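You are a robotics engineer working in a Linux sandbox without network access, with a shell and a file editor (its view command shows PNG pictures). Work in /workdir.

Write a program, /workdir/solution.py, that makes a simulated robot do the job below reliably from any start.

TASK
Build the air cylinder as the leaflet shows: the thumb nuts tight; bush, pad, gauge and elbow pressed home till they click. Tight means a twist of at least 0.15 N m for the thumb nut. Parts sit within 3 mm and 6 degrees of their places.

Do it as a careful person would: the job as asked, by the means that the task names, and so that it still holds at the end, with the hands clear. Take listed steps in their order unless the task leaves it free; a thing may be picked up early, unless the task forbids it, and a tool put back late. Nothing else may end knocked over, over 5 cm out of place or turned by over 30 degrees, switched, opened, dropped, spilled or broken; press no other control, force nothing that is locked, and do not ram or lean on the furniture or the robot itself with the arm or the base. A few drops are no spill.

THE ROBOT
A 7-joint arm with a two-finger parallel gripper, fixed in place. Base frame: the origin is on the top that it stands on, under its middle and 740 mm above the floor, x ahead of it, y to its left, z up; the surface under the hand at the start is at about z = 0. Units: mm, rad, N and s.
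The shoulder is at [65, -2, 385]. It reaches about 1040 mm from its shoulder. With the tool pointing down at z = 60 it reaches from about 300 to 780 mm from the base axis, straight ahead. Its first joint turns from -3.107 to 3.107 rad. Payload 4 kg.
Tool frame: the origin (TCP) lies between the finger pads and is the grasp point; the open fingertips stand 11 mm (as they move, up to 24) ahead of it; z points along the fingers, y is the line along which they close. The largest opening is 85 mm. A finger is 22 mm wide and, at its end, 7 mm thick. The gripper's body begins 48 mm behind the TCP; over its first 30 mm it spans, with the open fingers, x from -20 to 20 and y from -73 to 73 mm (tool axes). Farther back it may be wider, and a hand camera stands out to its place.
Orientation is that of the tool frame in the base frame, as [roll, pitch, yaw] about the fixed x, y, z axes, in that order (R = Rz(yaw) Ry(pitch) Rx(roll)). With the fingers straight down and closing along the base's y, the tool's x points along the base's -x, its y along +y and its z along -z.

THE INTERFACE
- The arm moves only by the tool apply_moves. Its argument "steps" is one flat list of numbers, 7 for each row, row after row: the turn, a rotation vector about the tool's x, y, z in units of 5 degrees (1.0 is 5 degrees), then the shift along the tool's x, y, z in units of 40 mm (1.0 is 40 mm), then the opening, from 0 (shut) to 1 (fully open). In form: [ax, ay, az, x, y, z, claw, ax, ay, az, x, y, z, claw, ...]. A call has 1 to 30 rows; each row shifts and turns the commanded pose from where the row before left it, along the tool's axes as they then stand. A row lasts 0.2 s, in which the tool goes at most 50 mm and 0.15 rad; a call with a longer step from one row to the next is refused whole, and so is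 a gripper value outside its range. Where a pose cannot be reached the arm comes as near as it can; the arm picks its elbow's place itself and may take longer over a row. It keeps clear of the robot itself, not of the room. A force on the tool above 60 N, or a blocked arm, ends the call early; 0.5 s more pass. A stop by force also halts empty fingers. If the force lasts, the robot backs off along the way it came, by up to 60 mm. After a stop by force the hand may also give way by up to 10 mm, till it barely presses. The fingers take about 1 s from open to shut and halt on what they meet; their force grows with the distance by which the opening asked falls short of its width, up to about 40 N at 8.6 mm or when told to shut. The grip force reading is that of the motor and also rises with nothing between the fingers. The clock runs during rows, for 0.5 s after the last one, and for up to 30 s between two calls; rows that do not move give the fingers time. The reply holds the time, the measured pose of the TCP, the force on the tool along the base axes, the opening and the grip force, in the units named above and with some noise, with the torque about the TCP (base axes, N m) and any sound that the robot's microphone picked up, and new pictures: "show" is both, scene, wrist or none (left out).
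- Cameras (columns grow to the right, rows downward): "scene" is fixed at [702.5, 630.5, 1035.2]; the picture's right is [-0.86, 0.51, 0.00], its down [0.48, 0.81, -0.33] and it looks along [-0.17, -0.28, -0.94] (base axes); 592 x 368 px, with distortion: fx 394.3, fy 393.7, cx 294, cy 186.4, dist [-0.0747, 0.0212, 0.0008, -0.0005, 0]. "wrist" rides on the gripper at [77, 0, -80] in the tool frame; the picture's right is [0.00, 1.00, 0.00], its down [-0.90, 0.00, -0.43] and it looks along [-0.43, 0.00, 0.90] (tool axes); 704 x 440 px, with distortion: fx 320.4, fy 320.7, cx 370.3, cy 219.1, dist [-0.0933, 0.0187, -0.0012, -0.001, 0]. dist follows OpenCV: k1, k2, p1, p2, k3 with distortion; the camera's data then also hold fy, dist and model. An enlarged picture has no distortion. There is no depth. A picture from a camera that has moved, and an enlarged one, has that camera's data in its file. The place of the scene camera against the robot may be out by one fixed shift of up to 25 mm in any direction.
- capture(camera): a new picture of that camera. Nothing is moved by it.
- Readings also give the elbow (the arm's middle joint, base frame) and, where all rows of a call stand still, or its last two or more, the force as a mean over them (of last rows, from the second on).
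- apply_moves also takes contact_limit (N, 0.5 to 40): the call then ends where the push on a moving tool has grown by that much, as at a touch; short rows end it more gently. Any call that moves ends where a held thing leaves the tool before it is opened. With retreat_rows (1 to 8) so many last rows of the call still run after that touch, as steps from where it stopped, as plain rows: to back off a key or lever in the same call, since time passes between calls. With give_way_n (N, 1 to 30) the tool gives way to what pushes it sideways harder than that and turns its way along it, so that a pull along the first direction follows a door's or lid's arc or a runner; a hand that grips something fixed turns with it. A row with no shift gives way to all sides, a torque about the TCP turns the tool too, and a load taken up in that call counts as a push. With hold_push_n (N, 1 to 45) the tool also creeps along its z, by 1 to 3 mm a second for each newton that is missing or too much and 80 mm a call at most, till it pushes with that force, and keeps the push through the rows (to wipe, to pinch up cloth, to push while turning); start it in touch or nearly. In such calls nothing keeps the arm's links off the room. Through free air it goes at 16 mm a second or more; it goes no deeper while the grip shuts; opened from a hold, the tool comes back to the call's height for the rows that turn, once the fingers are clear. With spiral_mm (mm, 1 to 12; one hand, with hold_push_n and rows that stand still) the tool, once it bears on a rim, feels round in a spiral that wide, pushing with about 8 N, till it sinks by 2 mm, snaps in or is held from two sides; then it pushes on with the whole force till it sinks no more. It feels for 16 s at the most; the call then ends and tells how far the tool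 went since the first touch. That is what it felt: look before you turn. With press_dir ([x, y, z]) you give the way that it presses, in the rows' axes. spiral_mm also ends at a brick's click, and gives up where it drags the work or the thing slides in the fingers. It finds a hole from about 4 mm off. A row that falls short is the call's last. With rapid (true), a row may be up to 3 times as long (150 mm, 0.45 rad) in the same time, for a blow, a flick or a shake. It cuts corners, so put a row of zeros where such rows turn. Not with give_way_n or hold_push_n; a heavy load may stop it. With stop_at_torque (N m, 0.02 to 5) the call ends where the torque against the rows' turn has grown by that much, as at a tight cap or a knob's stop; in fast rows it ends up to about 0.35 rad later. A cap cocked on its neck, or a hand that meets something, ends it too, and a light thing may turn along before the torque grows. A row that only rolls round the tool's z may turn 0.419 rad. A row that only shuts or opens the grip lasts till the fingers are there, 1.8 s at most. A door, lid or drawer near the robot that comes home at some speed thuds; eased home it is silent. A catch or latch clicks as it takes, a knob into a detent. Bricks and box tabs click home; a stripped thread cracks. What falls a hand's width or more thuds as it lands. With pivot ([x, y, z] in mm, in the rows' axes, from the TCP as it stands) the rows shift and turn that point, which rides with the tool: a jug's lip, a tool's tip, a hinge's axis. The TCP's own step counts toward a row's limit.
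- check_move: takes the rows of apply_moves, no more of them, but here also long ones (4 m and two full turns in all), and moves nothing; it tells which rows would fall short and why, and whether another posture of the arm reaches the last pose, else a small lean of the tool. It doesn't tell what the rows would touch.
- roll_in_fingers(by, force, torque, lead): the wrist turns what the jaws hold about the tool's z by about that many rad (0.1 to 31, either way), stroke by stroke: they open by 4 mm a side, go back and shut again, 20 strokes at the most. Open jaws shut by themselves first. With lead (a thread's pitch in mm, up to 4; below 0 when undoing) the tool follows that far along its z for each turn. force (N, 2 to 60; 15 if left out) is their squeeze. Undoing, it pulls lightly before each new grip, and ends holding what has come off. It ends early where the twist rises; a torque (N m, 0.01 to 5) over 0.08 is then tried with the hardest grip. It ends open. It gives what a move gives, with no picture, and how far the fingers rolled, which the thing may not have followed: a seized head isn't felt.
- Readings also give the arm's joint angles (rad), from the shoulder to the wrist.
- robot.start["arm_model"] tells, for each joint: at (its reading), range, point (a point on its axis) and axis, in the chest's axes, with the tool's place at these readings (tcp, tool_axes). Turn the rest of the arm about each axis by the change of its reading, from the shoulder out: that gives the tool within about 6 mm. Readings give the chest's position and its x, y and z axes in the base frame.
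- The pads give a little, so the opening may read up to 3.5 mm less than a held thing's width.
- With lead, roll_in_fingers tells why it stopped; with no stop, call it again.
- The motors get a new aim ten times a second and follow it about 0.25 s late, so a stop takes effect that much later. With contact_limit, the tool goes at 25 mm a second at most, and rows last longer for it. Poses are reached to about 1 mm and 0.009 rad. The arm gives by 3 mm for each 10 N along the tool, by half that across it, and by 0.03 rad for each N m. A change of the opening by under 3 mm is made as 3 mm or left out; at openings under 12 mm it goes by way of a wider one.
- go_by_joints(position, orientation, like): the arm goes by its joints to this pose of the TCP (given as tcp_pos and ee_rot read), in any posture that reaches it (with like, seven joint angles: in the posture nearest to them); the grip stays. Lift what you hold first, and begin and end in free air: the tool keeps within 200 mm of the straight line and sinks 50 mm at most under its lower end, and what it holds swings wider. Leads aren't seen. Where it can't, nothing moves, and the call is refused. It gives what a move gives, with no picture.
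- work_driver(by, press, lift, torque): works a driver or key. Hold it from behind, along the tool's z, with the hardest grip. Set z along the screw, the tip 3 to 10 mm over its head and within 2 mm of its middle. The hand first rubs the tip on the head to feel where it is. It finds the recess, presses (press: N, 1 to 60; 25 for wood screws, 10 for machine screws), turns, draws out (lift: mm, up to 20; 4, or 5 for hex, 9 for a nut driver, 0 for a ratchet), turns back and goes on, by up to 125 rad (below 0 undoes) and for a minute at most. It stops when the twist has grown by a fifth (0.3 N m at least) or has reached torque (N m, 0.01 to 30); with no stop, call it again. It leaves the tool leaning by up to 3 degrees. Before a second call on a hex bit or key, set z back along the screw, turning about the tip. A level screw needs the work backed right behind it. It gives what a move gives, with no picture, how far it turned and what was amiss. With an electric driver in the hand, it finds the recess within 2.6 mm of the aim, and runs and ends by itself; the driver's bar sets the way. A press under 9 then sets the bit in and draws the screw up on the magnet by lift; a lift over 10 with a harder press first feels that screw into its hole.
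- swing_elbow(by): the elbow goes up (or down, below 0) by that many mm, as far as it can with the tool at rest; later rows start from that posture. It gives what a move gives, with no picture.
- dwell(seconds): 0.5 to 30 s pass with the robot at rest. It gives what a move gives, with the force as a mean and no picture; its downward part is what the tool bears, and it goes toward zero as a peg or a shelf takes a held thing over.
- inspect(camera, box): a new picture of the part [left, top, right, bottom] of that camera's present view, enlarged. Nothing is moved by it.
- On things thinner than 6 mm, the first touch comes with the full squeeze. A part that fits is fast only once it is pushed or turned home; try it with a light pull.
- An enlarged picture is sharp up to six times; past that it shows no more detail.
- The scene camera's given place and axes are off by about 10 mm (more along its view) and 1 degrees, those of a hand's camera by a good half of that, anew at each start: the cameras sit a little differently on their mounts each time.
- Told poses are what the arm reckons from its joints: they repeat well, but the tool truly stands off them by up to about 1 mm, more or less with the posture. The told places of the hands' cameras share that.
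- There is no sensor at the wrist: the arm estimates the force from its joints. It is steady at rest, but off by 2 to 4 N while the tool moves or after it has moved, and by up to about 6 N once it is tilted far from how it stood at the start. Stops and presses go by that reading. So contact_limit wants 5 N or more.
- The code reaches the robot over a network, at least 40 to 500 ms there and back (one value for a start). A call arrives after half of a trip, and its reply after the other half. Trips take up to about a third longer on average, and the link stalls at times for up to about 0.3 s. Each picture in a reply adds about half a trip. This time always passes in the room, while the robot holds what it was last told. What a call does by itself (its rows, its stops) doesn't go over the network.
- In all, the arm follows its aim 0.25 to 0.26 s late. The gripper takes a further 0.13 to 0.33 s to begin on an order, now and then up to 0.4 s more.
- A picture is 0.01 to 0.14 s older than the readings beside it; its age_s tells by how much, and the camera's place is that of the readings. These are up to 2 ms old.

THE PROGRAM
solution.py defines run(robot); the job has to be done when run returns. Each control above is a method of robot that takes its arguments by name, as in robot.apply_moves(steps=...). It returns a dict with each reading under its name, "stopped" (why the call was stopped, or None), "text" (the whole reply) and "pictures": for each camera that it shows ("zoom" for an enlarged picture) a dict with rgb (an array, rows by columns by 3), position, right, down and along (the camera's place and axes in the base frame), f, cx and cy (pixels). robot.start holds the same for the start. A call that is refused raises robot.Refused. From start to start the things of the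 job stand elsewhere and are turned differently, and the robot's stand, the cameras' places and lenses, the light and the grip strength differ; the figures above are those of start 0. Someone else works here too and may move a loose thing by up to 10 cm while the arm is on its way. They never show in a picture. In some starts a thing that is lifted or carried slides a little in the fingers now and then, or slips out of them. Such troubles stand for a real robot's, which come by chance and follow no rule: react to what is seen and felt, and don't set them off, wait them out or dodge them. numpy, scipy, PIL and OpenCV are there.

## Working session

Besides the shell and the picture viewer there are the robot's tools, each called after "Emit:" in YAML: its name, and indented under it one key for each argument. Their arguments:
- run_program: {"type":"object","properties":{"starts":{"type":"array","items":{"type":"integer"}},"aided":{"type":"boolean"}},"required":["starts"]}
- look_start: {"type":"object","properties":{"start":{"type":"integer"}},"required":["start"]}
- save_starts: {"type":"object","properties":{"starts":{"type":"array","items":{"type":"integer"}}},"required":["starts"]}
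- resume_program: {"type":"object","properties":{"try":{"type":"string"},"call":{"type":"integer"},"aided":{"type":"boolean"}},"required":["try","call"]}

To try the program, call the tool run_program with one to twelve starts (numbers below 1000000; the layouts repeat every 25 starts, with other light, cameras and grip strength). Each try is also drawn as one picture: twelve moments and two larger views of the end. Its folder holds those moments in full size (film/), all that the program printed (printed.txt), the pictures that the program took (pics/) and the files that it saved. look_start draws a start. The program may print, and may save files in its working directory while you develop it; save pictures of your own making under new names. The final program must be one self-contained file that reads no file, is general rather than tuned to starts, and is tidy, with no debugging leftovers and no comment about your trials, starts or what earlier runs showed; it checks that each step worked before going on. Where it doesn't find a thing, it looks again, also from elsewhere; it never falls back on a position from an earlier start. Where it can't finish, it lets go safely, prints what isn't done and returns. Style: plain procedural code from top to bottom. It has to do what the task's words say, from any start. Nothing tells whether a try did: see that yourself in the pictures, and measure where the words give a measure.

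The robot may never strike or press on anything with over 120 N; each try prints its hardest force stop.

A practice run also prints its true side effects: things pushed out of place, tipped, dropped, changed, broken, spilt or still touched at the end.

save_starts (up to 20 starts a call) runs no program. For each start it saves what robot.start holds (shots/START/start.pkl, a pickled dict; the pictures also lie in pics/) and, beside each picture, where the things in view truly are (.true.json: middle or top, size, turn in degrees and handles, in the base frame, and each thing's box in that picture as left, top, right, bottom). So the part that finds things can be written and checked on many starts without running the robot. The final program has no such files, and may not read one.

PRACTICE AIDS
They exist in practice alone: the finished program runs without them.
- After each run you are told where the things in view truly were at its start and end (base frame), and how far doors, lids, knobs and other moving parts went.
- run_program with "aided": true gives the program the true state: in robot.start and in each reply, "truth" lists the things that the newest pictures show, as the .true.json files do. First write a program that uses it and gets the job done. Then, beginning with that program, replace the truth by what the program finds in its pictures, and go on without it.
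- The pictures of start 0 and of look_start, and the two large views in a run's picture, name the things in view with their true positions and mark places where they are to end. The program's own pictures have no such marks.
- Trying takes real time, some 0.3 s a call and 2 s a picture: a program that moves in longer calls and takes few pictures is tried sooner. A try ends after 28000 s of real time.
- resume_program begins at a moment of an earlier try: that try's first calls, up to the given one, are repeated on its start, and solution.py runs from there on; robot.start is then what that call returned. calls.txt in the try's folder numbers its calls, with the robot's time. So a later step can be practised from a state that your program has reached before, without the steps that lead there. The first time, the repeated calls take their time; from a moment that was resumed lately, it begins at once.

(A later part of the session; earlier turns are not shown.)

Emit:
run_program:
  starts: [0,4]

```text
start 0: the program ran to its end; ended at 309 s after 112 calls; force stops 0; side effects: none; picture: runs/021_start0/film.png
truly, at the start (base frame, mm): clear barrel middle [521.0, 133.0, 35.0], turned -90.0 degrees; piston middle [798.0, 55.0, 66.0], turned -43.0 degrees; stop tube middle [876.0, 296.0, 10.0], turned 59.0 degrees; bumper ring middle [557.0, 364.0, 5.0], turned 72.0 degrees; return spring middle [696.0, 105.0, 31.0], turned -17.0 degrees; front cap middle [450.0, 405.0, 17.0], turned -122.0 degrees; thumb nut middle [532.0, 498.0, 11.0], turned -58.0 degrees; thumb nut middle [584.0, 414.0, 11.0], turned 93.0 degrees; thumb nut middle [382.0, 203.0, 20.0], turned -153.0 degrees; thumb nut middle [447.0, 147.0, 11.0], turned -96.0 degrees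; guide bush middle [454.0, 207.0, 13.0], turned 7.0 degrees; rod pad middle [272.0, 97.0, 10.0], turned 77.0 degrees; small gauge middle [243.0, 315.0, 26.0], turned -80.0 degrees; port elbow middle [367.0, 111.0, 9.0], turned -49.0 degrees; nut board middle [308.0, 263.0, 11.0], turned 180.0 degrees
truly, at the end (base frame, mm): clear barrel middle [521.0, 132.0, 35.0], turned -90.0 degrees; piston middle [798.0, 55.0, 66.0], turned -43.0 degrees; stop tube middle [876.0, 296.0, 10.0], turned 59.0 degrees; bumper ring middle [557.0, 364.0, 5.0], turned 72.0 degrees; return spring middle [696.0, 105.0, 31.0], turned -17.0 degrees; front cap middle [450.0, 405.0, 17.0], turned -122.0 degrees; thumb nut middle [532.0, 498.0, 11.0], turned -58.0 degrees; thumb nut middle [584.0, 414.0, 11.0], turned 93.0 degrees; thumb nut middle [382.0, 203.0, 20.0], turned -153.0 degrees; thumb nut middle [447.0, 147.0, 11.0], turned -96.0 degrees; guide bush middle [454.0, 207.0, 13.0], turned 7.0 degrees; rod pad middle [272.0, 97.0, 10.0], turned 77.0 degrees; small gauge middle [243.0, 315.0, 26.0], turned -80.0 degrees; port elbow middle [367.0, 111.0, 9.0], turned -49.0 degrees; air cylinder leaflet middle [524.0, -42.0, 133.0], turned -180.0 degrees; piston board middle [733.0, 222.0, 14.0], turned 172.0 degrees
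 File "solution.py", line 1467, in fit_part
    raise RuntimeError('gave up')
RuntimeError: gave up

start 4: the program ran to its end; ended at 477 s after 225 calls; force stops 0; side effects: ac nut3 is still touched; picture: runs/021_start4/film.png
truly, at the start (base frame, mm): clear barrel middle [407.0, 53.0, 35.0], turned -34.0 degrees; piston middle [256.0, 206.0, 75.0], turned 138.0 degrees; stop tube middle [218.0, 455.0, 10.0], turned -1.0 degrees; bumper ring middle [150.0, 448.0, 5.0], turned -165.0 degrees; return spring middle [439.0, 432.0, 22.0], turned -142.0 degrees; front cap middle [601.0, 12.0, 17.0], turned 80.0 degrees; thumb nut middle [481.0, 192.0, 11.0], turned 140.0 degrees; thumb nut middle [677.0, 280.0, 20.0], turned 70.0 degrees; thumb nut middle [517.0, 385.0, 11.0], turned -130.0 degrees; thumb nut middle [557.0, 106.0, 11.0], turned 106.0 degrees; guide bush middle [351.0, 322.0, 21.0], turned -37.0 degrees; rod pad middle [572.0, 433.0, 10.0], turned -156.0 degrees; small gauge middle [744.0, 343.0, 17.0], turned -63.0 degrees; port elbow middle [704.0, 213.0, 18.0], turned 68.0 degrees; piston board middle [198.0, 287.0, 14.0], turned 0.0 degrees; air cylinder leaflet middle [409.0, 589.0, 133.0], turned -1.0 degrees
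truly, at the end (base frame, mm): piston middle [421.0, 277.0, 102.0], turned 137.0 degrees; bumper ring middle [421.0, 277.0, 75.0], turned 166.0 degrees; return spring middle [423.0, 277.0, 72.0], turned -25.0 degrees; front cap middle [420.0, 276.0, 111.0], turned 90.0 degrees; thumb nut middle [481.0, 192.0, 11.0], turned 140.0 degrees; thumb nut middle [677.0, 280.0, 20.0], turned 70.0 degrees; thumb nut middle [391.0, 246.0, 136.0], turned 120.0 degrees; rod pad middle [572.0, 433.0, 10.0], turned -156.0 degrees; small gauge middle [744.0, 343.0, 17.0], turned -63.0 degrees; port elbow middle [704.0, 213.0, 18.0], turned 68.0 degrees; piston board middle [198.0, 287.0, 14.0], turned 0.0 degrees; nut board middle [642.0, 287.0, 11.0], turned 0.0 degrees; air cylinder leaflet middle [409.0, 589.0, 133.0], turned -1.0 degrees; red coil cap middle [5.0, 255.0, 16.0], turned 0.0 degrees; solenoid coil middle [-9.0, 317.0, 22.0], turned 0.0 degrees; solenoid coil middle [-9.0, 379.0, 22.0], turned 0.0 degrees
^^^^
  File "solution.py", line 1461, in fit_part
    raise RuntimeError('stop')
RuntimeError: stop
```

```bash
cd /workdir && grep -v "stock\|view\|^  File\|^    \|locate\|   at " runs/021_start4/log.txt | cut -c1-190 | tail -n +5; grep -v "stock\|view\|^  File\|^    \|locate" runs/021_start0/log.txt | cut -c1-200| sed -n 5,14p
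```

```text
[20 54s]     swivel [-1.7  0.4 -1.3  2.   0.   1.2  2.2]
[20 54s]     swivel [-1.7  0.4 -1.3  2.  -0.   1.3  2.3]
[20 54s]     swivel [-1.9  0.3 -1.3  1.9 -0.1  1.4  2.8]
[20 54s]     limit [-1.8  0.1 -1.1  1.9 -0.2  1.5  3.1] 0.00
[20 54s]     limit [-1.7  0.1 -0.9  1.8 -0.3  1.7  3. ] 0.00
[20 54s]     limit [-1.6  0.  -0.8  1.6 -0.3  1.8  3. ] 0.00
[20 54s]     limit [-1.5  0.1 -1.   1.3 -0.3  2.   2.1] 0.00
[20 54s]     limit [-0.9  0.2 -0.9  1.1 -0.1  2.   0.3] 0.00
[47 115s]   < apply_moves None q [ 1.4  0.7 -1.6  2.   1.   1.6 -2.5] F [0.8 0.7 2.6] | out of reach, approached as far as the arm can: row 16 (row 16: the arm would meet the robot's body; s
[48 117s]   < apply_moves None q [ 1.8  0.8 -1.4  1.9  1.   1.8 -2.7] F [-0.8 -0.4  4.1] | mean force: [-1.18, -0.33, 3.3] joints allow a turn about the tool's z of: [0.0, -5.934]
[53 150s] plan seat 1.44 [15, 15]
[54 157s]   < apply_moves None q [-0.5  1.2 -1.3  1.8  1.1  1.4 -0.9] F [1.2 2.5 1.3] | mean force: [0.97, 2.32, 1.67] joints allow a turn about the tool's z of: [4.189, -4.189]
[55 157s] pick barrel agree 0.69 merit 0.50 shift [-0.5 -0.3 -0.9] open 68
[58 162s] gripped 53.60 of 54 off [ 0.3  0.1 -0.3] 42.10
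[59 164s]   < apply_moves None q [-0.5  1.2 -1.3  1.9  1.1  1.4 -0.9] F [ 0.9  0.  -0.9] | joints allow a turn about the tool's z of: [4.189, -4.189]
[59 164s]     swivel [-0.6  1.1 -1.4  1.8  0.9  1.5 -0.9]
[59 164s]     swivel [-0.6  1.1 -1.4  1.8  0.9  1.5 -0.9]
[59 164s]     swivel [-0.6  1.1 -1.4  1.8  0.9  1.5 -0.9]
[59 164s]     swivel [-0.6  1.1 -1.4  1.8  0.9  1.5 -0.9]
[59 164s]     swivel [-0.6  1.1 -1.4  1.8  0.9  1.5 -0.8]
[59 164s]     swivel [-0.6  1.1 -1.4  1.8  0.9  1.5 -0.9]
[59 164s]     swivel [-0.5  1.1 -1.4  1.8  1.   1.4 -0.9]
[59 164s]     swivel [-0.6  1.1 -1.4  1.8  0.9  1.5 -0.9]
[59 164s]     swivel [-0.6  1.1 -1.4  1.8  0.9  1.5 -0.9]
[59 164s]     swivel [-0.6  1.1 -1.4  1.8  0.9  1.5 -0.9]
[59 164s]     swivel [-0.6  1.1 -1.4  1.8  0.9  1.5 -0.9]
[59 164s]     swivel [-0.6  1.1 -1.4  1.8  0.9  1.5 -0.9]
[59 164s]     swivel [-0.6  1.1 -1.4  1.8  0.9  1.5 -0.8]
[59 164s]     swivel [-0.6  1.1 -1.4  1.8  0.9  1.5 -0.9]
[60 167s]   < apply_moves None q [-0.2  0.8 -1.4  1.4  0.7  1.6 -1.6] F [ 1.6 -0.5 -0.1] | joints allow a turn about the tool's z of: [1.745, -4.887]
[61 172s]   < go_by_joints None q [ 0.4  0.4 -0.   1.4  0.   1.3 -1. ] F [-0.9 -1.3 -0.5] | 
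[63 176s] load barrel 0.72 0.72 shift [ 0.3 -0.2  0. ] turn [-0.  -1.7 -0. ] w 53.60
[66 180s] load barrel 0.72 0.67 shift [ 0.1 -0.1 -0. ] turn [ 0. -0. -0.] w 53.60
[66 180s] drift [ 0.2  0.3 -0.1] 0.75
[69 184s] lined [-0.4 -0.1 -0. ] F [-1.7 -0.6 -2. ]
[70 186s] lowered to 29.96 of 30 off [-0.5 -0.2] F [-2.   0.4  5. ]
[81 202s] plan seat 1.65 [0, 0]
[83 207s] pick piston agree 0.67 merit 0.80 shift [ 0.3  0.2 -0.3] open 26
[86 212s] gripped 11.90 of 12 off [0.1 0.1 0.4] 43.80
[89 216s] load piston 0.71 0.65 shift [-1.  -0.4  1.6] turn [ 0.5  0.8 -0. ] w 11.90
[93 220s] load piston 0.68 0.64 shift [ 0.3  0.  -0.4] turn [ 0.  -0.1 -0. ] w 11.90
[93 220s] drift [ 0.3  0.1 -0.3] 0.53
[95 223s] lined [-0.1  0.   0.1] F [ 0.5 -1.1  0.3]
[96 227s] lowered to 35.21 of 36 off [-0.8 -0.2] F [-0.1  0.2  0.6]
[107 248s] plan seat 2.76 [20, 15]
[109 256s] pick tube agree 0.52 merit 0.65 shift [-0.4  0.9 -0.2] open 39
[112 261s] gripped 24.10 of 25 off [ 0.5  0.1 -0.7] 43.40
[119 275s] load tube 0.61 0.62 shift [-3.7 -0.7  4.4] turn [ 0.3  7.2 -0.1] w 24.10
[119 275s] drift [-0.   0.2  0.2] 0.62
[121 277s] lined [-0.2  0.2 -0.2] F [-1.  -1.5  1.2]
[122 282s] lowered to 90.51 of 91 off [ 0.4 -0.3] F [-1.3 -1.3  1.8]
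[133 300s] plan seat 2.41 [0, 0]
[135 304s] pick ring agree 0.93 merit 0.88 shift [-0.   0.2 -0.1] open 37
[138 309s] gripped 22.90 of 23 off [ 0.3  0.2 -0.5] 43.80
[144 318s] load ring 0.79 0.81 shift [-1.4 -0.4  2.5] turn [ 0.1  3.1 -0. ] w 22.90
[144 318s] drift [0.4 0.3 0. ] 0.70
[147 322s] lined [0.3 0.2 0.2] F [-1.3  0.7  1.1]
[148 325s] lowered to 98.95 of 100 off [-1.1 -0.9] F [ 0.  -1.6  3.5]
[159 346s] plan seat 3.05 [0, 0]
[162 359s] pick spring agree 0.61 merit 0.78 shift [-1.5  0.3 -0.4] open 47
[165 364s] gripped 32.50 of 33 off [0.3 0.  0.3] 43.90
[171 375s] load spring 0.76 0.79 shift [-2.2 -0.2  4.9] turn [ 0.4 -0.9  0. ] w 32.50
[171 375s] drift [0.4 0.1 0.3] 0.61
[173 378s] lined [-0.5  0.1 -0.3] F [-0.4 -1.7  2.2]
[174 383s] lowered to 67.85 of 69 off [ 0.1 -1.2] F [ 0.1 -2.6  1.1]
[185 405s] plan seat 1.27 [0, 0]
[187 416s] pick cap agree 0.82 merit 0.79 shift [ 0.  -0.1 -0.6] open 44
[190 421s] gripped 29.90 of 30 off [ 0.  -0.4 -0. ] 44.20
[193 427s] load cap 0.85 0.85 shift [ 0.6 -0.3  0.4] turn [ 0.2 -0.4 -0.3] w 29.90
[195 429s] load cap 0.82 0.82 shift [ 0.1 -0.  -0.1] turn [ 0.   0.1 -0. ] w 29.90
[195 429s] drift [-0.   0.2 -0.6] 0.58
[198 433s] lined [1.3 0.4 0.6] F [ 0.2  0.3 -3.1]
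[199 435s]   < apply_moves stopped in row 8: the force on the tool changed by as much as was asked; the commanded pose now lies on the row's line, as far along as the tool got q [ 0.4  0.7 -
[199 435s] lowered to 94.31 of 94 off [-0.6  0.6] F [1.1 0.9 0.9]
[210 456s] plan seat 1.81 [0, 0]
[212 459s] pick nut agree 0.79 merit 0.84 shift [-0.1  0.2 -0.2] open 36.40
[215 464s] gripped 22.00 of 22.40 off [-0.2 -0.1  0.4] 44.10
[221 472s] load nut 0.85 0.84 shift [-1.4 -0.5  3.4] turn [ 0.  -0.5 -0. ] w 22.00
[221 472s] drift [0.5 0.1 1. ] 0.77
[224 476s] lined [-0.2  0.4 -1. ] F [1.4 0.  0.3]
[225 477s]   < apply_moves stopped in row 4: the force on the tool changed by as much as was asked; the commanded pose now lies on the row's line, as far along as the tool got q [ 0.3  0.6 -
[225 477s] lowered to 121.18 of 116 off [0.1 0.7] F [ 1.5 -1.6  2.5]
[225 477s] Traceback (most recent call last):
RuntimeError: stop

[225 477s] end real 570.75 cpu 51.25
[13 35s]     limit [ 1.1  0.8  0.9  1.4 -0.5  1.2 -3. ] 0.00
[13 35s]     limit [ 1.1  0.8  0.9  1.3 -0.5  1.3 -3. ] 0.00
[13 35s]     limit [ 1.1  0.7  0.9  1.3 -0.4  1.3 -3.1] 0.00
[13 35s]     limit [ 1.1  0.7  0.8  1.2 -0.3  1.4 -3. ] 0.00
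[13 35s]     limit [ 1.   0.6  0.8  1.1 -0.3  1.5 -3.1] 0.00
[13 35s]     limit [ 1.   0.6  0.8  0.8 -0.3  1.8 -3.1] 0.00
[13 35s]     limit [ 0.8  0.7  0.7  0.5 -0.3  2.1 -3. ] 0.01
[16 46s]     elbow [-0.1  0.9 -0.6  1.3  0.   1.2  1.5]
[16 46s]     elbow [-0.1  0.9 -0.6  1.2  0.   1.2  1.5]
[16 46s]     elbow [-0.1  0.8 -0.6  1.2  0.   1.3  1.5]
```

View /workdir/runs/021_start4/film.png

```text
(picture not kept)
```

```bash
cd /workdir && wc -l src/*.py && cat build.py && cat dev/hook.py
```

```text
  211 src/p0_geo.py
   69 src/p1_things.py
  240 src/p2_arm.py
  266 src/p3_see.py
  279 src/p4_find.py
  174 src/p5_plan.py
  178 src/p6_hand.py
   61 src/p9_run.py
 1478 total
import glob,sys,re
src=''.join(open(f).read() for f in sorted(glob.glob('/workdir/src/p*.py')))
if len(sys.argv)>1 and sys.argv[1]=='final':
    src=re.sub(r'(?m)^\s*(note|keep)\(.*\)\n','',src)
else:
    src=src.replace("import itertools\n","import itertools, os\nos.environ['OPENBLAS_NUM_THREADS']='1'\n",1)+open('/workdir/dev/hook.py').read()
    for f in sys.argv[1:]: src+=open(f).read()
compile(src,'solution.py','exec')
open('/workdir/solution.py','w').write(src); print(len(src.split('\n')),'lines')

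# ---- development hook
import pickle as _pk, time as _tm, traceback as _tb
np.set_printoptions(suppress=True, precision=1, linewidth=200)
cv2.setNumThreads(1)
_D = dict(calls=0, truth={}, log=open('log.txt', 'w'), clock=0)
def _fmt(a):
    return ' '.join(f'{x:.2f}' if isinstance(x, (float, np.floating)) else str(x) for x in a)
def note(*a):
    print(f"[{_D['calls']} {_D['clock']:.0f}s]", _fmt(a), file=_D['log'], flush=True)
def _strip(x):
    if isinstance(x, dict): return {k: _strip(v) for k, v in x.items() if k != 'coarse'}
    if isinstance(x, list): return [_strip(v) for v in x]
    return x
def keep(name, **data):
    st = {k: v for k, v in S.items() if isinstance(k, str) and k not in ('robot', 'odds', 'told') and (k not in ('room', 'clutter', 'bare', 'lens') or not name.startswith(('locate', 'load', 'check')))}
    st['odds_views'] = None
    if not name.startswith(('locate', 'load', 'check')): st['odds'] = S.get('odds')
    _pk.dump(dict(S=st, truth=_D['truth'], calls=_D['calls'], **_strip(data)), open(f"{name}.pkl", 'wb'))
_call = call
def call(control, **kw):
    r = _call(control, **kw)
    _D['calls'] += 1; _D['clock'] = r.get('clock', _D['clock'])
    for t in r.get('truth') or []:
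        key = t['name'] if t['name'] != 'thumb nut' else (t['name'], *[round(c / 6) for c in t['centre']])
        _D['truth'][key] = t
    if 'joint angles' in r:
        _D['q'] = r['joint angles']
        if r['stopped'] or control != 'apply_moves' or abs(r['joint angles'][2]) > 1.25 or 'sound' in r['text'] or 'click' in r['text']:
            note('  <', control, r['stopped'], 'q', np.array(r['joint angles']), 'F', S['force'], '|', ' '.join(l for l in r['text'].split('\n') if l.split(':')[0] not in ('clock','tcp_pos','ee_rot','wrist_force','torque','grip_width','finger_force','joint angles','elbow','chest position','chest axes') and not l.startswith('truth'))[:300])
    _D['reply'] = r
    return r
_run = run
def run(robot):
    t = _tm.time()
    try:
        _run(robot)
    except Exception:
        note(_tb.format_exc()); print(_tb.format_exc()[-100:])
    note('end real', _tm.time() - t, 'cpu', _tm.process_time())
```

```bash
cd /workdir && cat src/p0_geo.py src/p1_things.py
```

```text
"""Builds the air cylinder: finds the fixture and the parts with the hand camera, then fits them in the leaflet's order.

Lengths are in mm. A pose is a 4 x 4 matrix. A shape is a list of solids, each turned or drawn along its own z.
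"""
import itertools

import cv2
import numpy as np
from scipy.spatial import cKDTree

X, Y, Z = np.eye(3)
PI = np.pi
S = {}


# ---------------------------------------------------------------- poses

def unit(v):
    return v / (np.linalg.norm(v, axis=-1, keepdims=True) + 1e-12)


def wrap(angle):
    return (angle + PI) % (2 * PI) - PI


def frame(at=(0, 0, 0), turn=(0, 0, 0)):
    """The pose at a point, turned by a rotation vector."""
    T = np.eye(4)
    T[:3, :3] = cv2.Rodrigues(np.array(turn, float))[0]
    T[:3, 3] = at
    return T


def spin(axis, angle):
    return frame(turn=axis * angle)


def turns(vectors):
    """Rotation matrices of many rotation vectors."""
    a = np.linalg.norm(vectors, axis=1)[:, None, None]
    K = np.cross(np.eye(3), unit(vectors)[:, None])
    return np.eye(3) + np.sin(a) * K + (1 - np.cos(a)) * K @ K


def inv(T):
    U = np.eye(4)
    U[:3, :3] = T[:3, :3].T
    U[:3, 3] = -T[:3, :3].T @ T[:3, 3]
    return U


def apply(T, points):
    return np.asarray(points, float) @ T[:3, :3].T + T[:3, 3]


def turn_of(T):
    return cv2.Rodrigues(np.ascontiguousarray(T[:3, :3]))[0].ravel()


def angle_between(a, b):
    return np.arccos(np.clip(unit(a) @ unit(b), -1, 1))


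def swing(a, b):
    """The shortest turn that takes direction a to direction b."""
    axis = np.cross(a, b)
    return spin(unit(axis) if np.linalg.norm(axis) > 1e-9 else X, angle_between(a, b))


def placed(T, at):
    U = T.copy()
    U[:3, 3] = at
    return U


def heading(v):
    return np.arctan2(v[1], v[0])


def circle(count):
    a = np.arange(count) * 2 * PI / count
    return np.c_[np.cos(a), np.sin(a), 0 * a]


# ---------------------------------------------------------------- shapes

def solid(colour, outer, bore=None, corners=None, at=(0, 0, 0), turn=(0, 0, 0)):
    """Outer and bore are lists of (z, radius). With corners it is a prism; with one outer pair, a flat mark."""
    return dict(colour=colour, outer=np.array(outer, float), bore=None if bore is None else np.array(bore, float),
                corners=None if corners is None else np.array(corners, float), pose=frame(at, turn))


def block(colour, low, high, bore=None):
    (x0, y0, z0), (x1, y1, z1) = low, high
    return solid(colour, [(z0, 1), (z1, 1)], bore, [(x0, y0), (x1, y0), (x1, y1), (x0, y1)])


def moved(shape, T):
    return [dict(s, pose=T @ s['pose']) for s in shape]


def sides(s):
    return zip(s['corners'], np.roll(s['corners'], -1, 0))


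def inside(s, P, margin=0.0):
    """Which of the points, given in the solid's own frame, lie in it."""
    z, rho = P[..., 2], np.hypot(P[..., 0], P[..., 1])
    ok = (z > s['outer'][0, 0] + margin) & (z < s['outer'][-1, 0] - margin)
    if s['corners'] is None:
        ok &= rho < np.interp(z, *s['outer'].T) - margin
    else:
        for a, b in sides(s):
            n = unit(np.array([b[1] - a[1], a[0] - b[0]]))
            ok &= P[..., 0] * n[0] + P[..., 1] * n[1] < a @ n - margin
    if s['bore'] is not None:
        ok &= rho > np.interp(z, *s['bore'].T) + margin
    return ok


def bounds(s):
    c = s['outer'][:, 1].max() * np.array([[-1, -1], [1, 1]]) if s['corners'] is None else s['corners']
    return np.r_[c.min(0), s['outer'][0, 0]], np.r_[c.max(0), s['outer'][-1, 0]]


def hidden(shape, P, eye):
    """Which of the points the shape hides from the eye."""
    out = np.zeros(len(P), bool)
    for s in shape:
        if s['colour'] in SEE_THROUGH or len(s['outer']) == 1:
            continue
        U = inv(s['pose'])
        p = apply(U, P)
        d = unit(apply(U, eye) - p) + 1e-9
        a, b = ((end - p) / d for end in bounds(s))
        near, far = np.minimum(a, b).max(1).clip(0), np.maximum(a, b).min(1)
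        k = np.flatnonzero((far > near + 0.2) & ~out)
        if len(k):
            t = near[k, None] + (far - near)[k, None] * np.linspace(0.2, 0.99, 12) ** 2
            out[k] = inside(s, p[k, None] + t[..., None] * d[k, None], 0.08).any(1)
    return out


def spread(a, b, step):
    """Evenly spaced points between a and b."""
    n = max(1, round(np.linalg.norm(b - a) / step))
    return a + np.outer((np.arange(n) + 0.5) / n, b - a)


def outline(shape, eye, step, screens=()):
    """Points on the edges that the eye sees, and the edges' directions there."""
    points, tangents = [], []
    for s in shape:
        eye_here, outer = apply(inv(s['pose']), eye), s['outer']
        rings, lines = [] if s['bore'] is None else list(s['bore']), []
        if s['corners'] is None:
            rings += list(outer)
            for (z0, r0), (z1, r1) in zip(outer, outer[1:]):
                c = (r0 + (r1 - r0) / (z1 - z0) * (eye_here[2] - z0)) / (np.hypot(*eye_here[:2]) + 1e-9)
                if z1 - z0 > 2.5 and abs(c) < 1:
                    for a in heading(eye_here) + np.arccos(c) * np.array([-1, 1]):
                        out = np.array([np.cos(a), np.sin(a), 0])
                        lines.append((r0 * out + z0 * Z, r1 * out + z1 * Z))
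        else:
            for a, b in sides(s):
                lines += [(np.r_[a, z], np.r_[b, z]) for z in outer[:, 0]]
                lines.append((np.r_[a, outer[0, 0]], np.r_[a, outer[-1, 0]]))
        pieces = [(spread(a, b, step), unit(b - a)) for a, b in lines]
        for z, r in rings:
            out = circle(max(8, int(2 * PI * r / step)))
            pieces.append((r * out + z * Z, out[:, [1, 0, 2]] * [-1, 1, 0]))
        points.append(apply(s['pose'], np.vstack([p for p, _ in pieces])))
        tangents.append(np.vstack([d + 0 * p for p, d in pieces]) @ s['pose'][:3, :3].T)
    points, tangents = np.vstack(points), np.vstack(tangents)
    seen = ~hidden([*shape, *screens], points, eye)
    return points[seen], tangents[seen]


def skin(shape, step):
    """Points about a step apart on the shape's surface, with their normals and the number of their solid."""
    rows = []
    for number, s in enumerate(shape):
        if len(s['outer']) == 1:
            continue
        pieces = []
        if s['corners'] is None:
            bore = s['outer'][[0, -1]] * [1, 0] if s['bore'] is None else s['bore']
            profile = np.vstack([s['outer'], bore[::-1], s['outer'][:1]])
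            for a, b in zip(profile, profile[1:]):
                dz, dr = unit(b - a)
                for z, r in spread(a, b, step):
                    if r > 0 and np.linalg.norm(b - a) > 0.3 * step:
                        out = circle(max(6, int(2 * PI * r / step)))
                        pieces.append((r * out + z * Z, dz * out - dr * Z))
        else:
            low, high = bounds(s)
            for a, b in sides(s):
                for z in spread(low[2:], high[2:], step):
                    pieces.append((spread(np.r_[a, z], np.r_[b, z], step), unit(np.cross(np.r_[b - a, 0], Z))))
            xs, ys = (spread(low[i:i + 1], high[i:i + 1], step) for i in (0, 1))
            sheet = np.stack(np.meshgrid(xs, ys, (low[2] + high[2]) / 2), -1).reshape(-1, 3)
            sheet = sheet[inside(s, sheet)] * [1, 1, 0]
            pieces += [(sheet + low[2] * Z, -Z), (sheet + high[2] * Z, Z)]
        for p, n in pieces:
            rows.append(np.c_[apply(s['pose'], p), (n + 0 * p) @ s['pose'][:3, :3].T, np.full(len(p), number)])
    rows = np.vstack(rows)
    for s in shape:
        rows = rows[~inside(s, apply(inv(s['pose']), rows[:, :3] + 0.2 * rows[:, 3:6]))]
    return rows[:, :3], rows[:, 3:6], rows[:, 6].astype(int)


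# ---------------------------------------------------------------- the things of the job

SEE_THROUGH = ('glass', 'wire')
RODS = [(-31, -31), (31, 31), (31, -31), (-31, 31)]
HEXAGON = circle(6)[:, [1, 0]][::-1]
FORWARD = dict(at=(0, 0, 27.7), turn=(PI / 2, 0, 0))

# Each shape stands as in the finished cylinder, with its foot at z = 0. The fixture's y points to the leaflet.
SHAPES = dict(
    fixture=[block('board', (-97, -52, 0), (97, 52, 8)), block('steel', (-39, -39, 8), (39, 39, 30)),
             block('steel', (-92, -14.8, 8), (-39, 14.8, 30)), block('steel', (39, -14.8, 8), (92, 14.8, 30)),
             solid('steel', [(31.5, 22.6), (34, 22.6), (36, 20.4)]),
             solid('black', [(30, 4.5)], at=(-76, 0, 0)), solid('black', [(30, 5.5)], at=(76, 0, 0)),
             *[solid('steel', [(30, 2.8), (124.8, 2.8), (126.3, 2)], at=(x, y, 0)) for x, y in RODS],
             *[solid('steel', [(8.8, 5.5)], at=(x, y, 0)) for x in (-84, 84) for y in (-38, 38)]],
    barrel=[solid('glass', [(0, 27), (70, 27)], [(0, 23.5), (70, 23.5)])],
    piston=[solid('steel', [(0, 21), (1, 21.8), (4, 21.8)]), solid('black', [(4, 22.5), (9.5, 22.5)]),
            solid('steel', [(9.5, 21.8), (14, 21.8)]), solid('steel', [(14, 6), (121, 6), (122, 5)]),
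            solid('steel', [(122, 4), (129.7, 4), (131, 2.7)])],
    tube=[solid('blue', [(0, 12.5), (20, 12.5)], [(0, 8), (1.5, 6.5), (18.5, 6.5), (20, 8)])],
    ring=[solid('orange', [(0, 11.5), (10, 11.5)], [(0, 7.7), (1.2, 6.5), (8.8, 6.5), (10, 7.7)])],
    spring=[solid('wire', [(0.5, 16.5), (42.5, 16.5)], [(0.5, 14.3), (42.5, 14.3)])],
    cap=[solid('red', [(0, 20.4), (2, 22.6), (6, 22.6)], [(0, 9.3), (6, 9.3)]),
         block('red', (-40, -40, 6), (40, 40, 22), [(6, 9.3), (22, 9.3)]),
         solid('red', [(22, 15), (34, 15)], [(22, 9.3), (34, 9.3)]),
         *[solid('black', [(22, 3.8)], at=(x, y, 0)) for x, y in RODS]],
    nut=[solid('brass', [(0, 7), (9, 7)], [(0, 4.5), (1.2, 3.3), (9, 3.3)]),
         solid('brass', [(9, 11.2), (21, 11.2)], [(9, 3.3), (21, 3.3)])],
    bush=[solid('brass', [(0, 8), (1, 9), (16, 9)], [(0, 7.5), (1, 6.5), (16, 6.5)]),
          solid('brass', [(16, 14), (25, 14)], [(16, 6.5), (25, 6.5)])],
    pad=[solid('black', [(0, 9), (10, 9)], [(0, 4.2), (10, 4.2)]), solid('black', [(10, 16), (17.6, 16), (20, 13.5)])],
    gauge=[solid('brass', [(0, 3), (1, 4), (11, 4)]), solid('brass', [(11, 1), (17.5, 1)], corners=8 * HEXAGON),
           solid('black', [(18, 18), (33.7, 18)]), solid('white', [(33.7, 16.5), (34, 16.5)])],
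    elbow=[solid('brass', [(0, 4), (1, 5), (11, 5)]), solid('brass', [(11, 1), (16, 1)], corners=9.3 * HEXAGON),
           solid('black', [(16, 8), (37, 8)]), solid('black', [(0, 6.5), (18, 6.5)], **FORWARD),
           solid('red', [(18, 6.2), (20, 6.2)], [(18, 3), (20, 3)], **FORWARD)])

ORDER = ['barrel', 'piston', 'tube', 'ring', 'spring', 'cap', 'nut', 'nut', 'nut', 'nut', 'bush', 'pad', 'gauge', 'elbow']

# The tilts, in degrees, at which each part comes to rest on a flat top, the usual ones more than once.
RESTS = dict(barrel=[0, 0, 0, 12, 90], piston=[0, 0, 98], tube=[0, 0, 0, 90], ring=[0, 0, 35, 90], spring=[0, 0, 90],
             cap=[0, 0, 0, 0, 0, 180], nut=[0, 0, 90, 180], bush=[0, 0, 90, 180], pad=[0, 0, 90, 180],
             gauge=[0, 0, 90, 180], elbow=[90, 94, 159, 180])

# Where the pads may press on a part: width, stretch of its axis, and the frame along whose y they close.
PLAIN = np.eye(4)
GRIPS = dict(barrel=[(54, 0, 70, PLAIN)], piston=[(12, 14, 121, PLAIN)], tube=[(25, 0, 20, PLAIN)],
             ring=[(23, 0, 10, PLAIN)], spring=[(33, 1, 42, PLAIN)],
             cap=[(30, 22, 34, spin(Z, a)) for a in (0, PI / 6, PI / 3)],
             nut=[(22.4, 9, 21, PLAIN)], bush=[(28, 16, 25, PLAIN), (18, 1, 16, PLAIN)], pad=[(32, 10, 18, PLAIN)],
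             gauge=[(36, 18, 34, PLAIN)],
             elbow=[(28, 22, 33.5, frame((0, -6, 0))),
                    *[(16, 17, 37, spin(Z, PI / 2 + a)) for a in (0, -0.5, 0.5)],
                    *[(13, 9, 20, frame(**FORWARD) @ spin(Z, a)) for a in (0, -0.4, 0.4)],
                    *[(10, 1, 11, spin(Z, a)) for a in (0, -0.4, 0.4)]])

# Heights of a part's foot over the table: where it arrives, where it enters, where it is let go and where it ends.
HEIGHTS = dict(barrel=(140, 36, 30, 30), piston=(140, 100, 36, 36), tube=(178, 167, 91, 50), ring=(178, 167, 100, 70),
               spring=(178, 167, 69, 50), cap=(180, 121, 94, 94), nut=(138, 126.3, 116, 116), bush=(178, 167, 112, 112),
               pad=(178, 167, 158, 158), gauge=(44, 30, 19, 19), elbow=(44, 30, 19, 19))
EITHER_END_UP = ('barrel', 'tube', 'ring', 'spring')

# The leaflet and the wall in the fixture's frame; the robot's stand and column in the base frame.
LEAFLET = [solid('white', [(-170, 1), (170, 1)], corners=[(0, 232), (0, 400), (-275, 400), (-275, 335)],
                 turn=(0, PI / 2, 0))]
STAND = [block('black', (-90, -145, 96), (135, 212, 145)), solid('black', [(0, 125), (20, 125)]),
         solid('black', [(20, 60), (96, 60)], at=(0, 0, 0)), solid('white', [(145, 60), (440, 60)], at=(60, 0, 0))]
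```

```bash
cd /workdir && cat src/p2_arm.py
```

```text
# ---------------------------------------------------------------- the arm

SHOULDER = np.array([60.0, 0, 385])
UPPER_ARM, FOREARM, WRIST_TO_TCP = 420.8, 314.3, 309.5
WIDEST = 85.0
DOWN = spin(X, PI)


def call(control, **arguments):
    """Uses one of the robot's controls and keeps the readings."""
    reply = getattr(S['robot'], control)(**arguments)
    if 'tcp_pos' in reply:
        take_readings(reply)
    S['told'] += reply['text']
    return reply


def take_readings(reply):
    roll, pitch, yaw = reply['ee_rot']
    S['tool'] = frame(reply['tcp_pos'], Z * yaw) @ spin(Y, pitch) @ spin(X, roll)
    S['width'], S['force'] = reply['grip_width'], np.array(reply['wrist_force'], float)
    S['joints'] = np.array(reply['joint angles'], float)


def postures(poses):
    """For each tool pose, with the elbow upright: how awkward it is (infinite if out of reach), and the wrist's roll."""
    poses = np.asarray(poses).reshape(-1, 4, 4)
    w = (poses[:, :3, 3] - WRIST_TO_TCP * poses[:, :3, 2] - SHOULDER).T
    span, out = np.linalg.norm(w, axis=0), np.hypot(w[0], w[1])
    bend = np.arccos(((span ** 2 - UPPER_ARM ** 2 - FOREARM ** 2) / (2 * UPPER_ARM * FOREARM)).clip(-1, 1))
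    lean = np.arctan2(out, w[2]) - np.arctan2(FOREARM * np.sin(bend), UPPER_ARM + FOREARM * np.cos(bend))
    M = turns(np.outer(-lean - bend, Y)) @ turns(np.outer(-heading(w), Z)) @ poses[:, :3, :3]
    swivel, pitch, roll = abs(heading(M[:, :2, 2].T)), np.arccos(M[:, 2, 2].clip(-1, 1)), np.arctan2(M[:, 2, 1], M[:, 2, 0])
    fine = ((262 < span) & (span < 722) & (out > 170) & (abs(heading(w)) < 2.9) & (lean > 0.1)
            & (0.25 < pitch) & (pitch < 1.95) & (swivel < 2.7) & (abs(roll) < 2.9))
    return np.where(fine, 1.5 * (swivel - 1.6).clip(0), np.inf), roll


def links(joints):
    """The tool's pose, and a point on and the direction of each joint's axis."""
    model, T, points, axes = S['arm'], frame(SHOULDER * Z), [], []
    for point, axis, change in zip(np.array(model['point']), unit(np.array(model['axis'])), joints - model['at']):
        points.append(apply(T, point))
        axes.append(T[:3, :3] @ axis)
        R = spin(axis, change)
        T = T @ placed(R, point - R[:3, :3] @ point)
    tool = frame(model['tcp'])
    tool[:3, :3] = np.transpose(model['tool_axes'])
    return T @ tool, np.array(points), np.array(axes)


def arm_follows(way):
    """Whether the arm, going the way with the least joint motion, keeps within its joints' ranges and its elbow clear."""
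    joints, (low, high) = S['joints'], np.transpose(S['arm']['range'])
    for goal in way:
        for _ in range(2):
            T, points, axes = links(joints)
            J = np.c_[np.cross(axes, T[:3, 3] - points), axes].T
            step = J.T @ np.linalg.solve(J @ J.T + 1e-6 * np.eye(6), np.r_[(goal - T)[:3, 3], turn_of(goal @ inv(T))])
            joints = joints + step
        if (joints < low + 0.05).any() or (joints > high - 0.05).any() or abs(step).max() > 0.05:
            note('    limit', joints, abs(step).max())
            return False
        if abs(joints[2]) > max(1.3, abs(S['joints'][2]) + 0.1):
            note('    swivel', joints)
            return False
        if min(((S['room'] - p) ** 2).sum(1).min() for p in (points[3], (points[3] + points[5]) / 2)) < 85 ** 2:
            note('    elbow', joints)
            return False
    return True


def fingertip(width):
    """How far the fingertips stand ahead of the TCP at this opening."""
    return np.sqrt(57.5 ** 2 - (width / 2 - 5.7) ** 2) - 33.1


def hand_boxes(width):
    """The hand as (low, high) corners in the tool frame; the first two boxes are the pads."""
    tip, h = fingertip(width), width / 2
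    fingers = [(11, h, h + 6.8, tip - 37.5, tip), (8, h + 6, h + 13, tip - 42, tip - 6),
               (13.5, h, h + 22, tip - 50, tip - 40), (13.5, h, h + 32, tip - 64, tip - 44),
               (20, 7, h + 32 + 0.22 * (WIDEST - width), -64, tip - 58)]
    boxes = [box for x, y0, y1, z0, z1 in fingers
             for box in ([(-x, y0, z0), (x, y1, z1)], [(-x, -y1, z0), (x, -y0, z1)])]
    body = 62 + 0.14 * width
    return np.array(boxes + [[(-20, -body, -103), (20, body, -48)], [(-38, -38, -145), (38, 38, -90)],
                             [(-56, -14, -126), (-30, 14, -86)], [(35, -15, -125), (96, 15, -78)],
                             [(25, -50, -172), (77, 50, -140)], [(-46, -46, -360), (46, 46, -140)]], float)


def gap(T, boxes, points):
    """The least distance, up to 40, from boxes that ride on the pose T to the points."""
    P = apply(inv(T), points)
    P = P[((P > boxes[:, 0].min(0) - 40) & (P < boxes[:, 1].max(0) + 40)).all(1)].astype(np.float32)
    least = 40.0
    for low, high in boxes.astype(np.float32) if len(P) else ():
        d = np.maximum(low - P, P - high)
        least = min(least, (np.linalg.norm(d.clip(0), axis=1) + d.max(1).clip(None, 0)).min())
    return least


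def clearance(T, boxes, points):
    """The same, with the table taken into account."""
    lowest = T[2, 3] + (boxes * T[2, :3]).min(1).sum(1).min()
    return min(lowest - S['table'], gap(T, boxes, points))


def between(A, B, count):
    """Poses along the straight way from A (left out) to B."""
    turn = turn_of(inv(A) @ B)
    return [placed(A @ frame(turn=turn * t), A[:3, 3] + t * (B[:3, 3] - A[:3, 3]))
            for t in np.arange(1, count + 1) / count]


def follow(poses, opening=None, stride=40, rest=0, **options):
    """Takes the tool through the poses; returns why it stopped early, or None."""
    S['opening'] = S['opening'] if opening is None else float(np.clip(opening, 0, WIDEST))
    claw, rows, here = S['opening'] / WIDEST, [], S['tool']
    for goal in poses:
        step = inv(here) @ goal
        count = int(max(np.linalg.norm(step[:3, 3]) / stride, np.linalg.norm(turn_of(step)) / 0.13)) + 1
        for pose in between(here, goal, count):
            step, here = inv(here) @ pose, pose
            rows.append([*np.degrees(turn_of(step)) / 5, *step[:3, 3] / 40, claw])
    rows += [[0, 0, 0, 0, 0, 0, claw]] * rest
    for i in range(0, len(rows), 30):
        stopped = call('apply_moves', steps=[float(x) for row in rows[i:i + 30] for x in row], **options)['stopped']
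        if stopped:
            return stopped
    return None


def polar(T, roll):
    """A pose as bearing, radius and height about the first joint, lean (two numbers) and twist."""
    at = T[:3, 3] - SHOULDER * X
    R = spin(Z, -heading(at)) @ T
    lean = swing(-Z, R[:3, 2])
    twist = heading((inv(lean) @ R)[:3, 0])
    return np.array([heading(at), np.hypot(at[0], at[1]), at[2], *turn_of(lean)[:2], roll + wrap(twist - roll)])


def from_polar(c):
    return frame(SHOULDER * X, Z * c[0]) @ frame((c[1], 0, c[2]), (c[3], c[4], 0)) @ spin(Z, c[5]) @ DOWN


def route(goal, boxes, points, then=None):
    """The lowest free way to the goal (up, across and down) from which the arm can go straight on to a further pose."""
    start = S['tool']
    a, b = polar(start, S['joints'][6]), polar(goal, S['joints'][6])
    twists = [b[5] + k * 2 * PI for k in (0, -1, 1) if abs(b[5] + k * 2 * PI) < 4.2]
    ends = [(T, min(0.6 * room, room - 0.5)) for T in (start, goal) for room in [clearance(T, boxes, points)]]
    onward = [] if then is None else between(goal, then, 1 + int(np.linalg.norm((then - goal)[:3, 3]) / 20))

    def free(T):
        away = [room + 0.25 * np.linalg.norm((T - end)[:2, 3]) + 30 * np.linalg.norm((T - end)[:3, :3]) for end, room in ends]
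        return clearance(T, boxes, points) > min(18, *away)

    for twist, rise in itertools.product(twists, (None, 0, 30, 60, 100, 150, 220, 300)):
        b[5] = twist
        corners = [a, b] if rise is None else [a, *[np.r_[c[:2], max(a[2], b[2]) + rise, c[3:]] for c in (a, b)], b]
        way = []
        for c, d in zip(corners, corners[1:]):
            length = np.abs(d - c) * [max(c[1], d[1]), 1, 1, 300, 300, 200]
            count = int(np.linalg.norm(length) / 22) + (length.max() > 1e-6)
            way += [from_polar(c + (d - c) * (i + 1) / count) for i in range(count)]
        if all(map(free, way[len(way) // 2:] + way[:len(way) // 2])) and arm_follows(way + onward):
            return way
    return None


def thin_out(way):
    """Drops poses that lie so close to their neighbours that one row can cover them."""
    kept = [S['tool']]
    for T, after in zip(way, way[1:]):
        step, on = inv(kept[-1]) @ after, after[:3, 3] - T[:3, 3]
        if (np.linalg.norm(step[:3, 3]) > 46 or np.linalg.norm(turn_of(step)) > 0.129
                or angle_between(T[:3, 3] - kept[-1][:3, 3], on) > 0.5):
            kept.append(T)
    return kept[1:] + way[-1:]


def load_boxes():
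    """The hand as it is now, with what it holds."""
    boxes = hand_boxes(S['width'])
    if S['held']:
        P = apply(S['held']['grip'], cloud(S['held']['kind']))
        boxes = np.vstack([boxes, [[P.min(0), P.max(0)]]])
    return boxes


def travel(goal, opening=None, rest=1, then=None):
    """Takes the tool to the goal clear of everything known; returns whether it got there."""
    boxes = load_boxes() if opening is None else np.vstack([load_boxes(), hand_boxes(opening)[:10]])
    way = route(goal, boxes, obstacles(goal[:3, 3]), then)
    if way is None:
        return False
    if follow(thin_out(way), opening, stride=47, rest=rest):
        raise RuntimeError('the arm met something on its way')
    return np.linalg.norm((S['tool'] - goal)[:3, 3]) < 8


def reach(goal, opening=None, rest=1, then=None):
    """Travels to the goal, if need be by way of an upright posture."""
    if travel(goal, opening, rest, then):
        return True
    straighten_arm()
    return travel(goal, opening, rest, then)


def straighten_arm():
    """Goes to a high, open place in front of the fixture and sets the elbow upright there."""
    bearing = heading(apply(S['fixture'], (0, -100, 0)) - SHOULDER)
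    for twist in (0, np.sign(S['joints'][6]), S['joints'][6]):
        T = from_polar([bearing, 470, 380, 0, 0, twist])
        if travel(T) or twist == S['joints'][6] and clearance(S['tool'], load_boxes(), obstacles(T[:3, 3])) > 39:
            like = [bearing, 0.45, 0, 1.35, 0, 1.33, twist]
            try:
                call('go_by_joints', position=T[:3, 3].tolist(), orientation=[PI, 0, float(heading(T[:3, 0]))],
                     like=[float(q) for q in like])
            except S['robot'].Refused:
                call('swing_elbow', by=200)
            return


def cloud(kind):
    """Points on the surface of a thing, in its own frame."""
    if ('cloud', kind) not in S:
        S['cloud', kind] = skin(SHAPES[kind], 5 if kind == 'fixture' else 3.5)[0]
    return S['cloud', kind]


def obstacles(near, leave_out=None):
    """Points on everything that the hand has to keep clear of, set closest round one place."""
    P = np.vstack([S['room'], S['clutter'], *[apply(t['pose'], cloud(t['kind'])) for t in S['things']
                                              if t is not leave_out and t is not S['held']]])
    size = np.where(np.linalg.norm(P[:, :2] - near[:2], axis=1) < 75, 2, 11)
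    return P[np.unique(P // size[:, None] @ [1e8, 1e4, 1] + size / 20, return_index=True)[1]]
```

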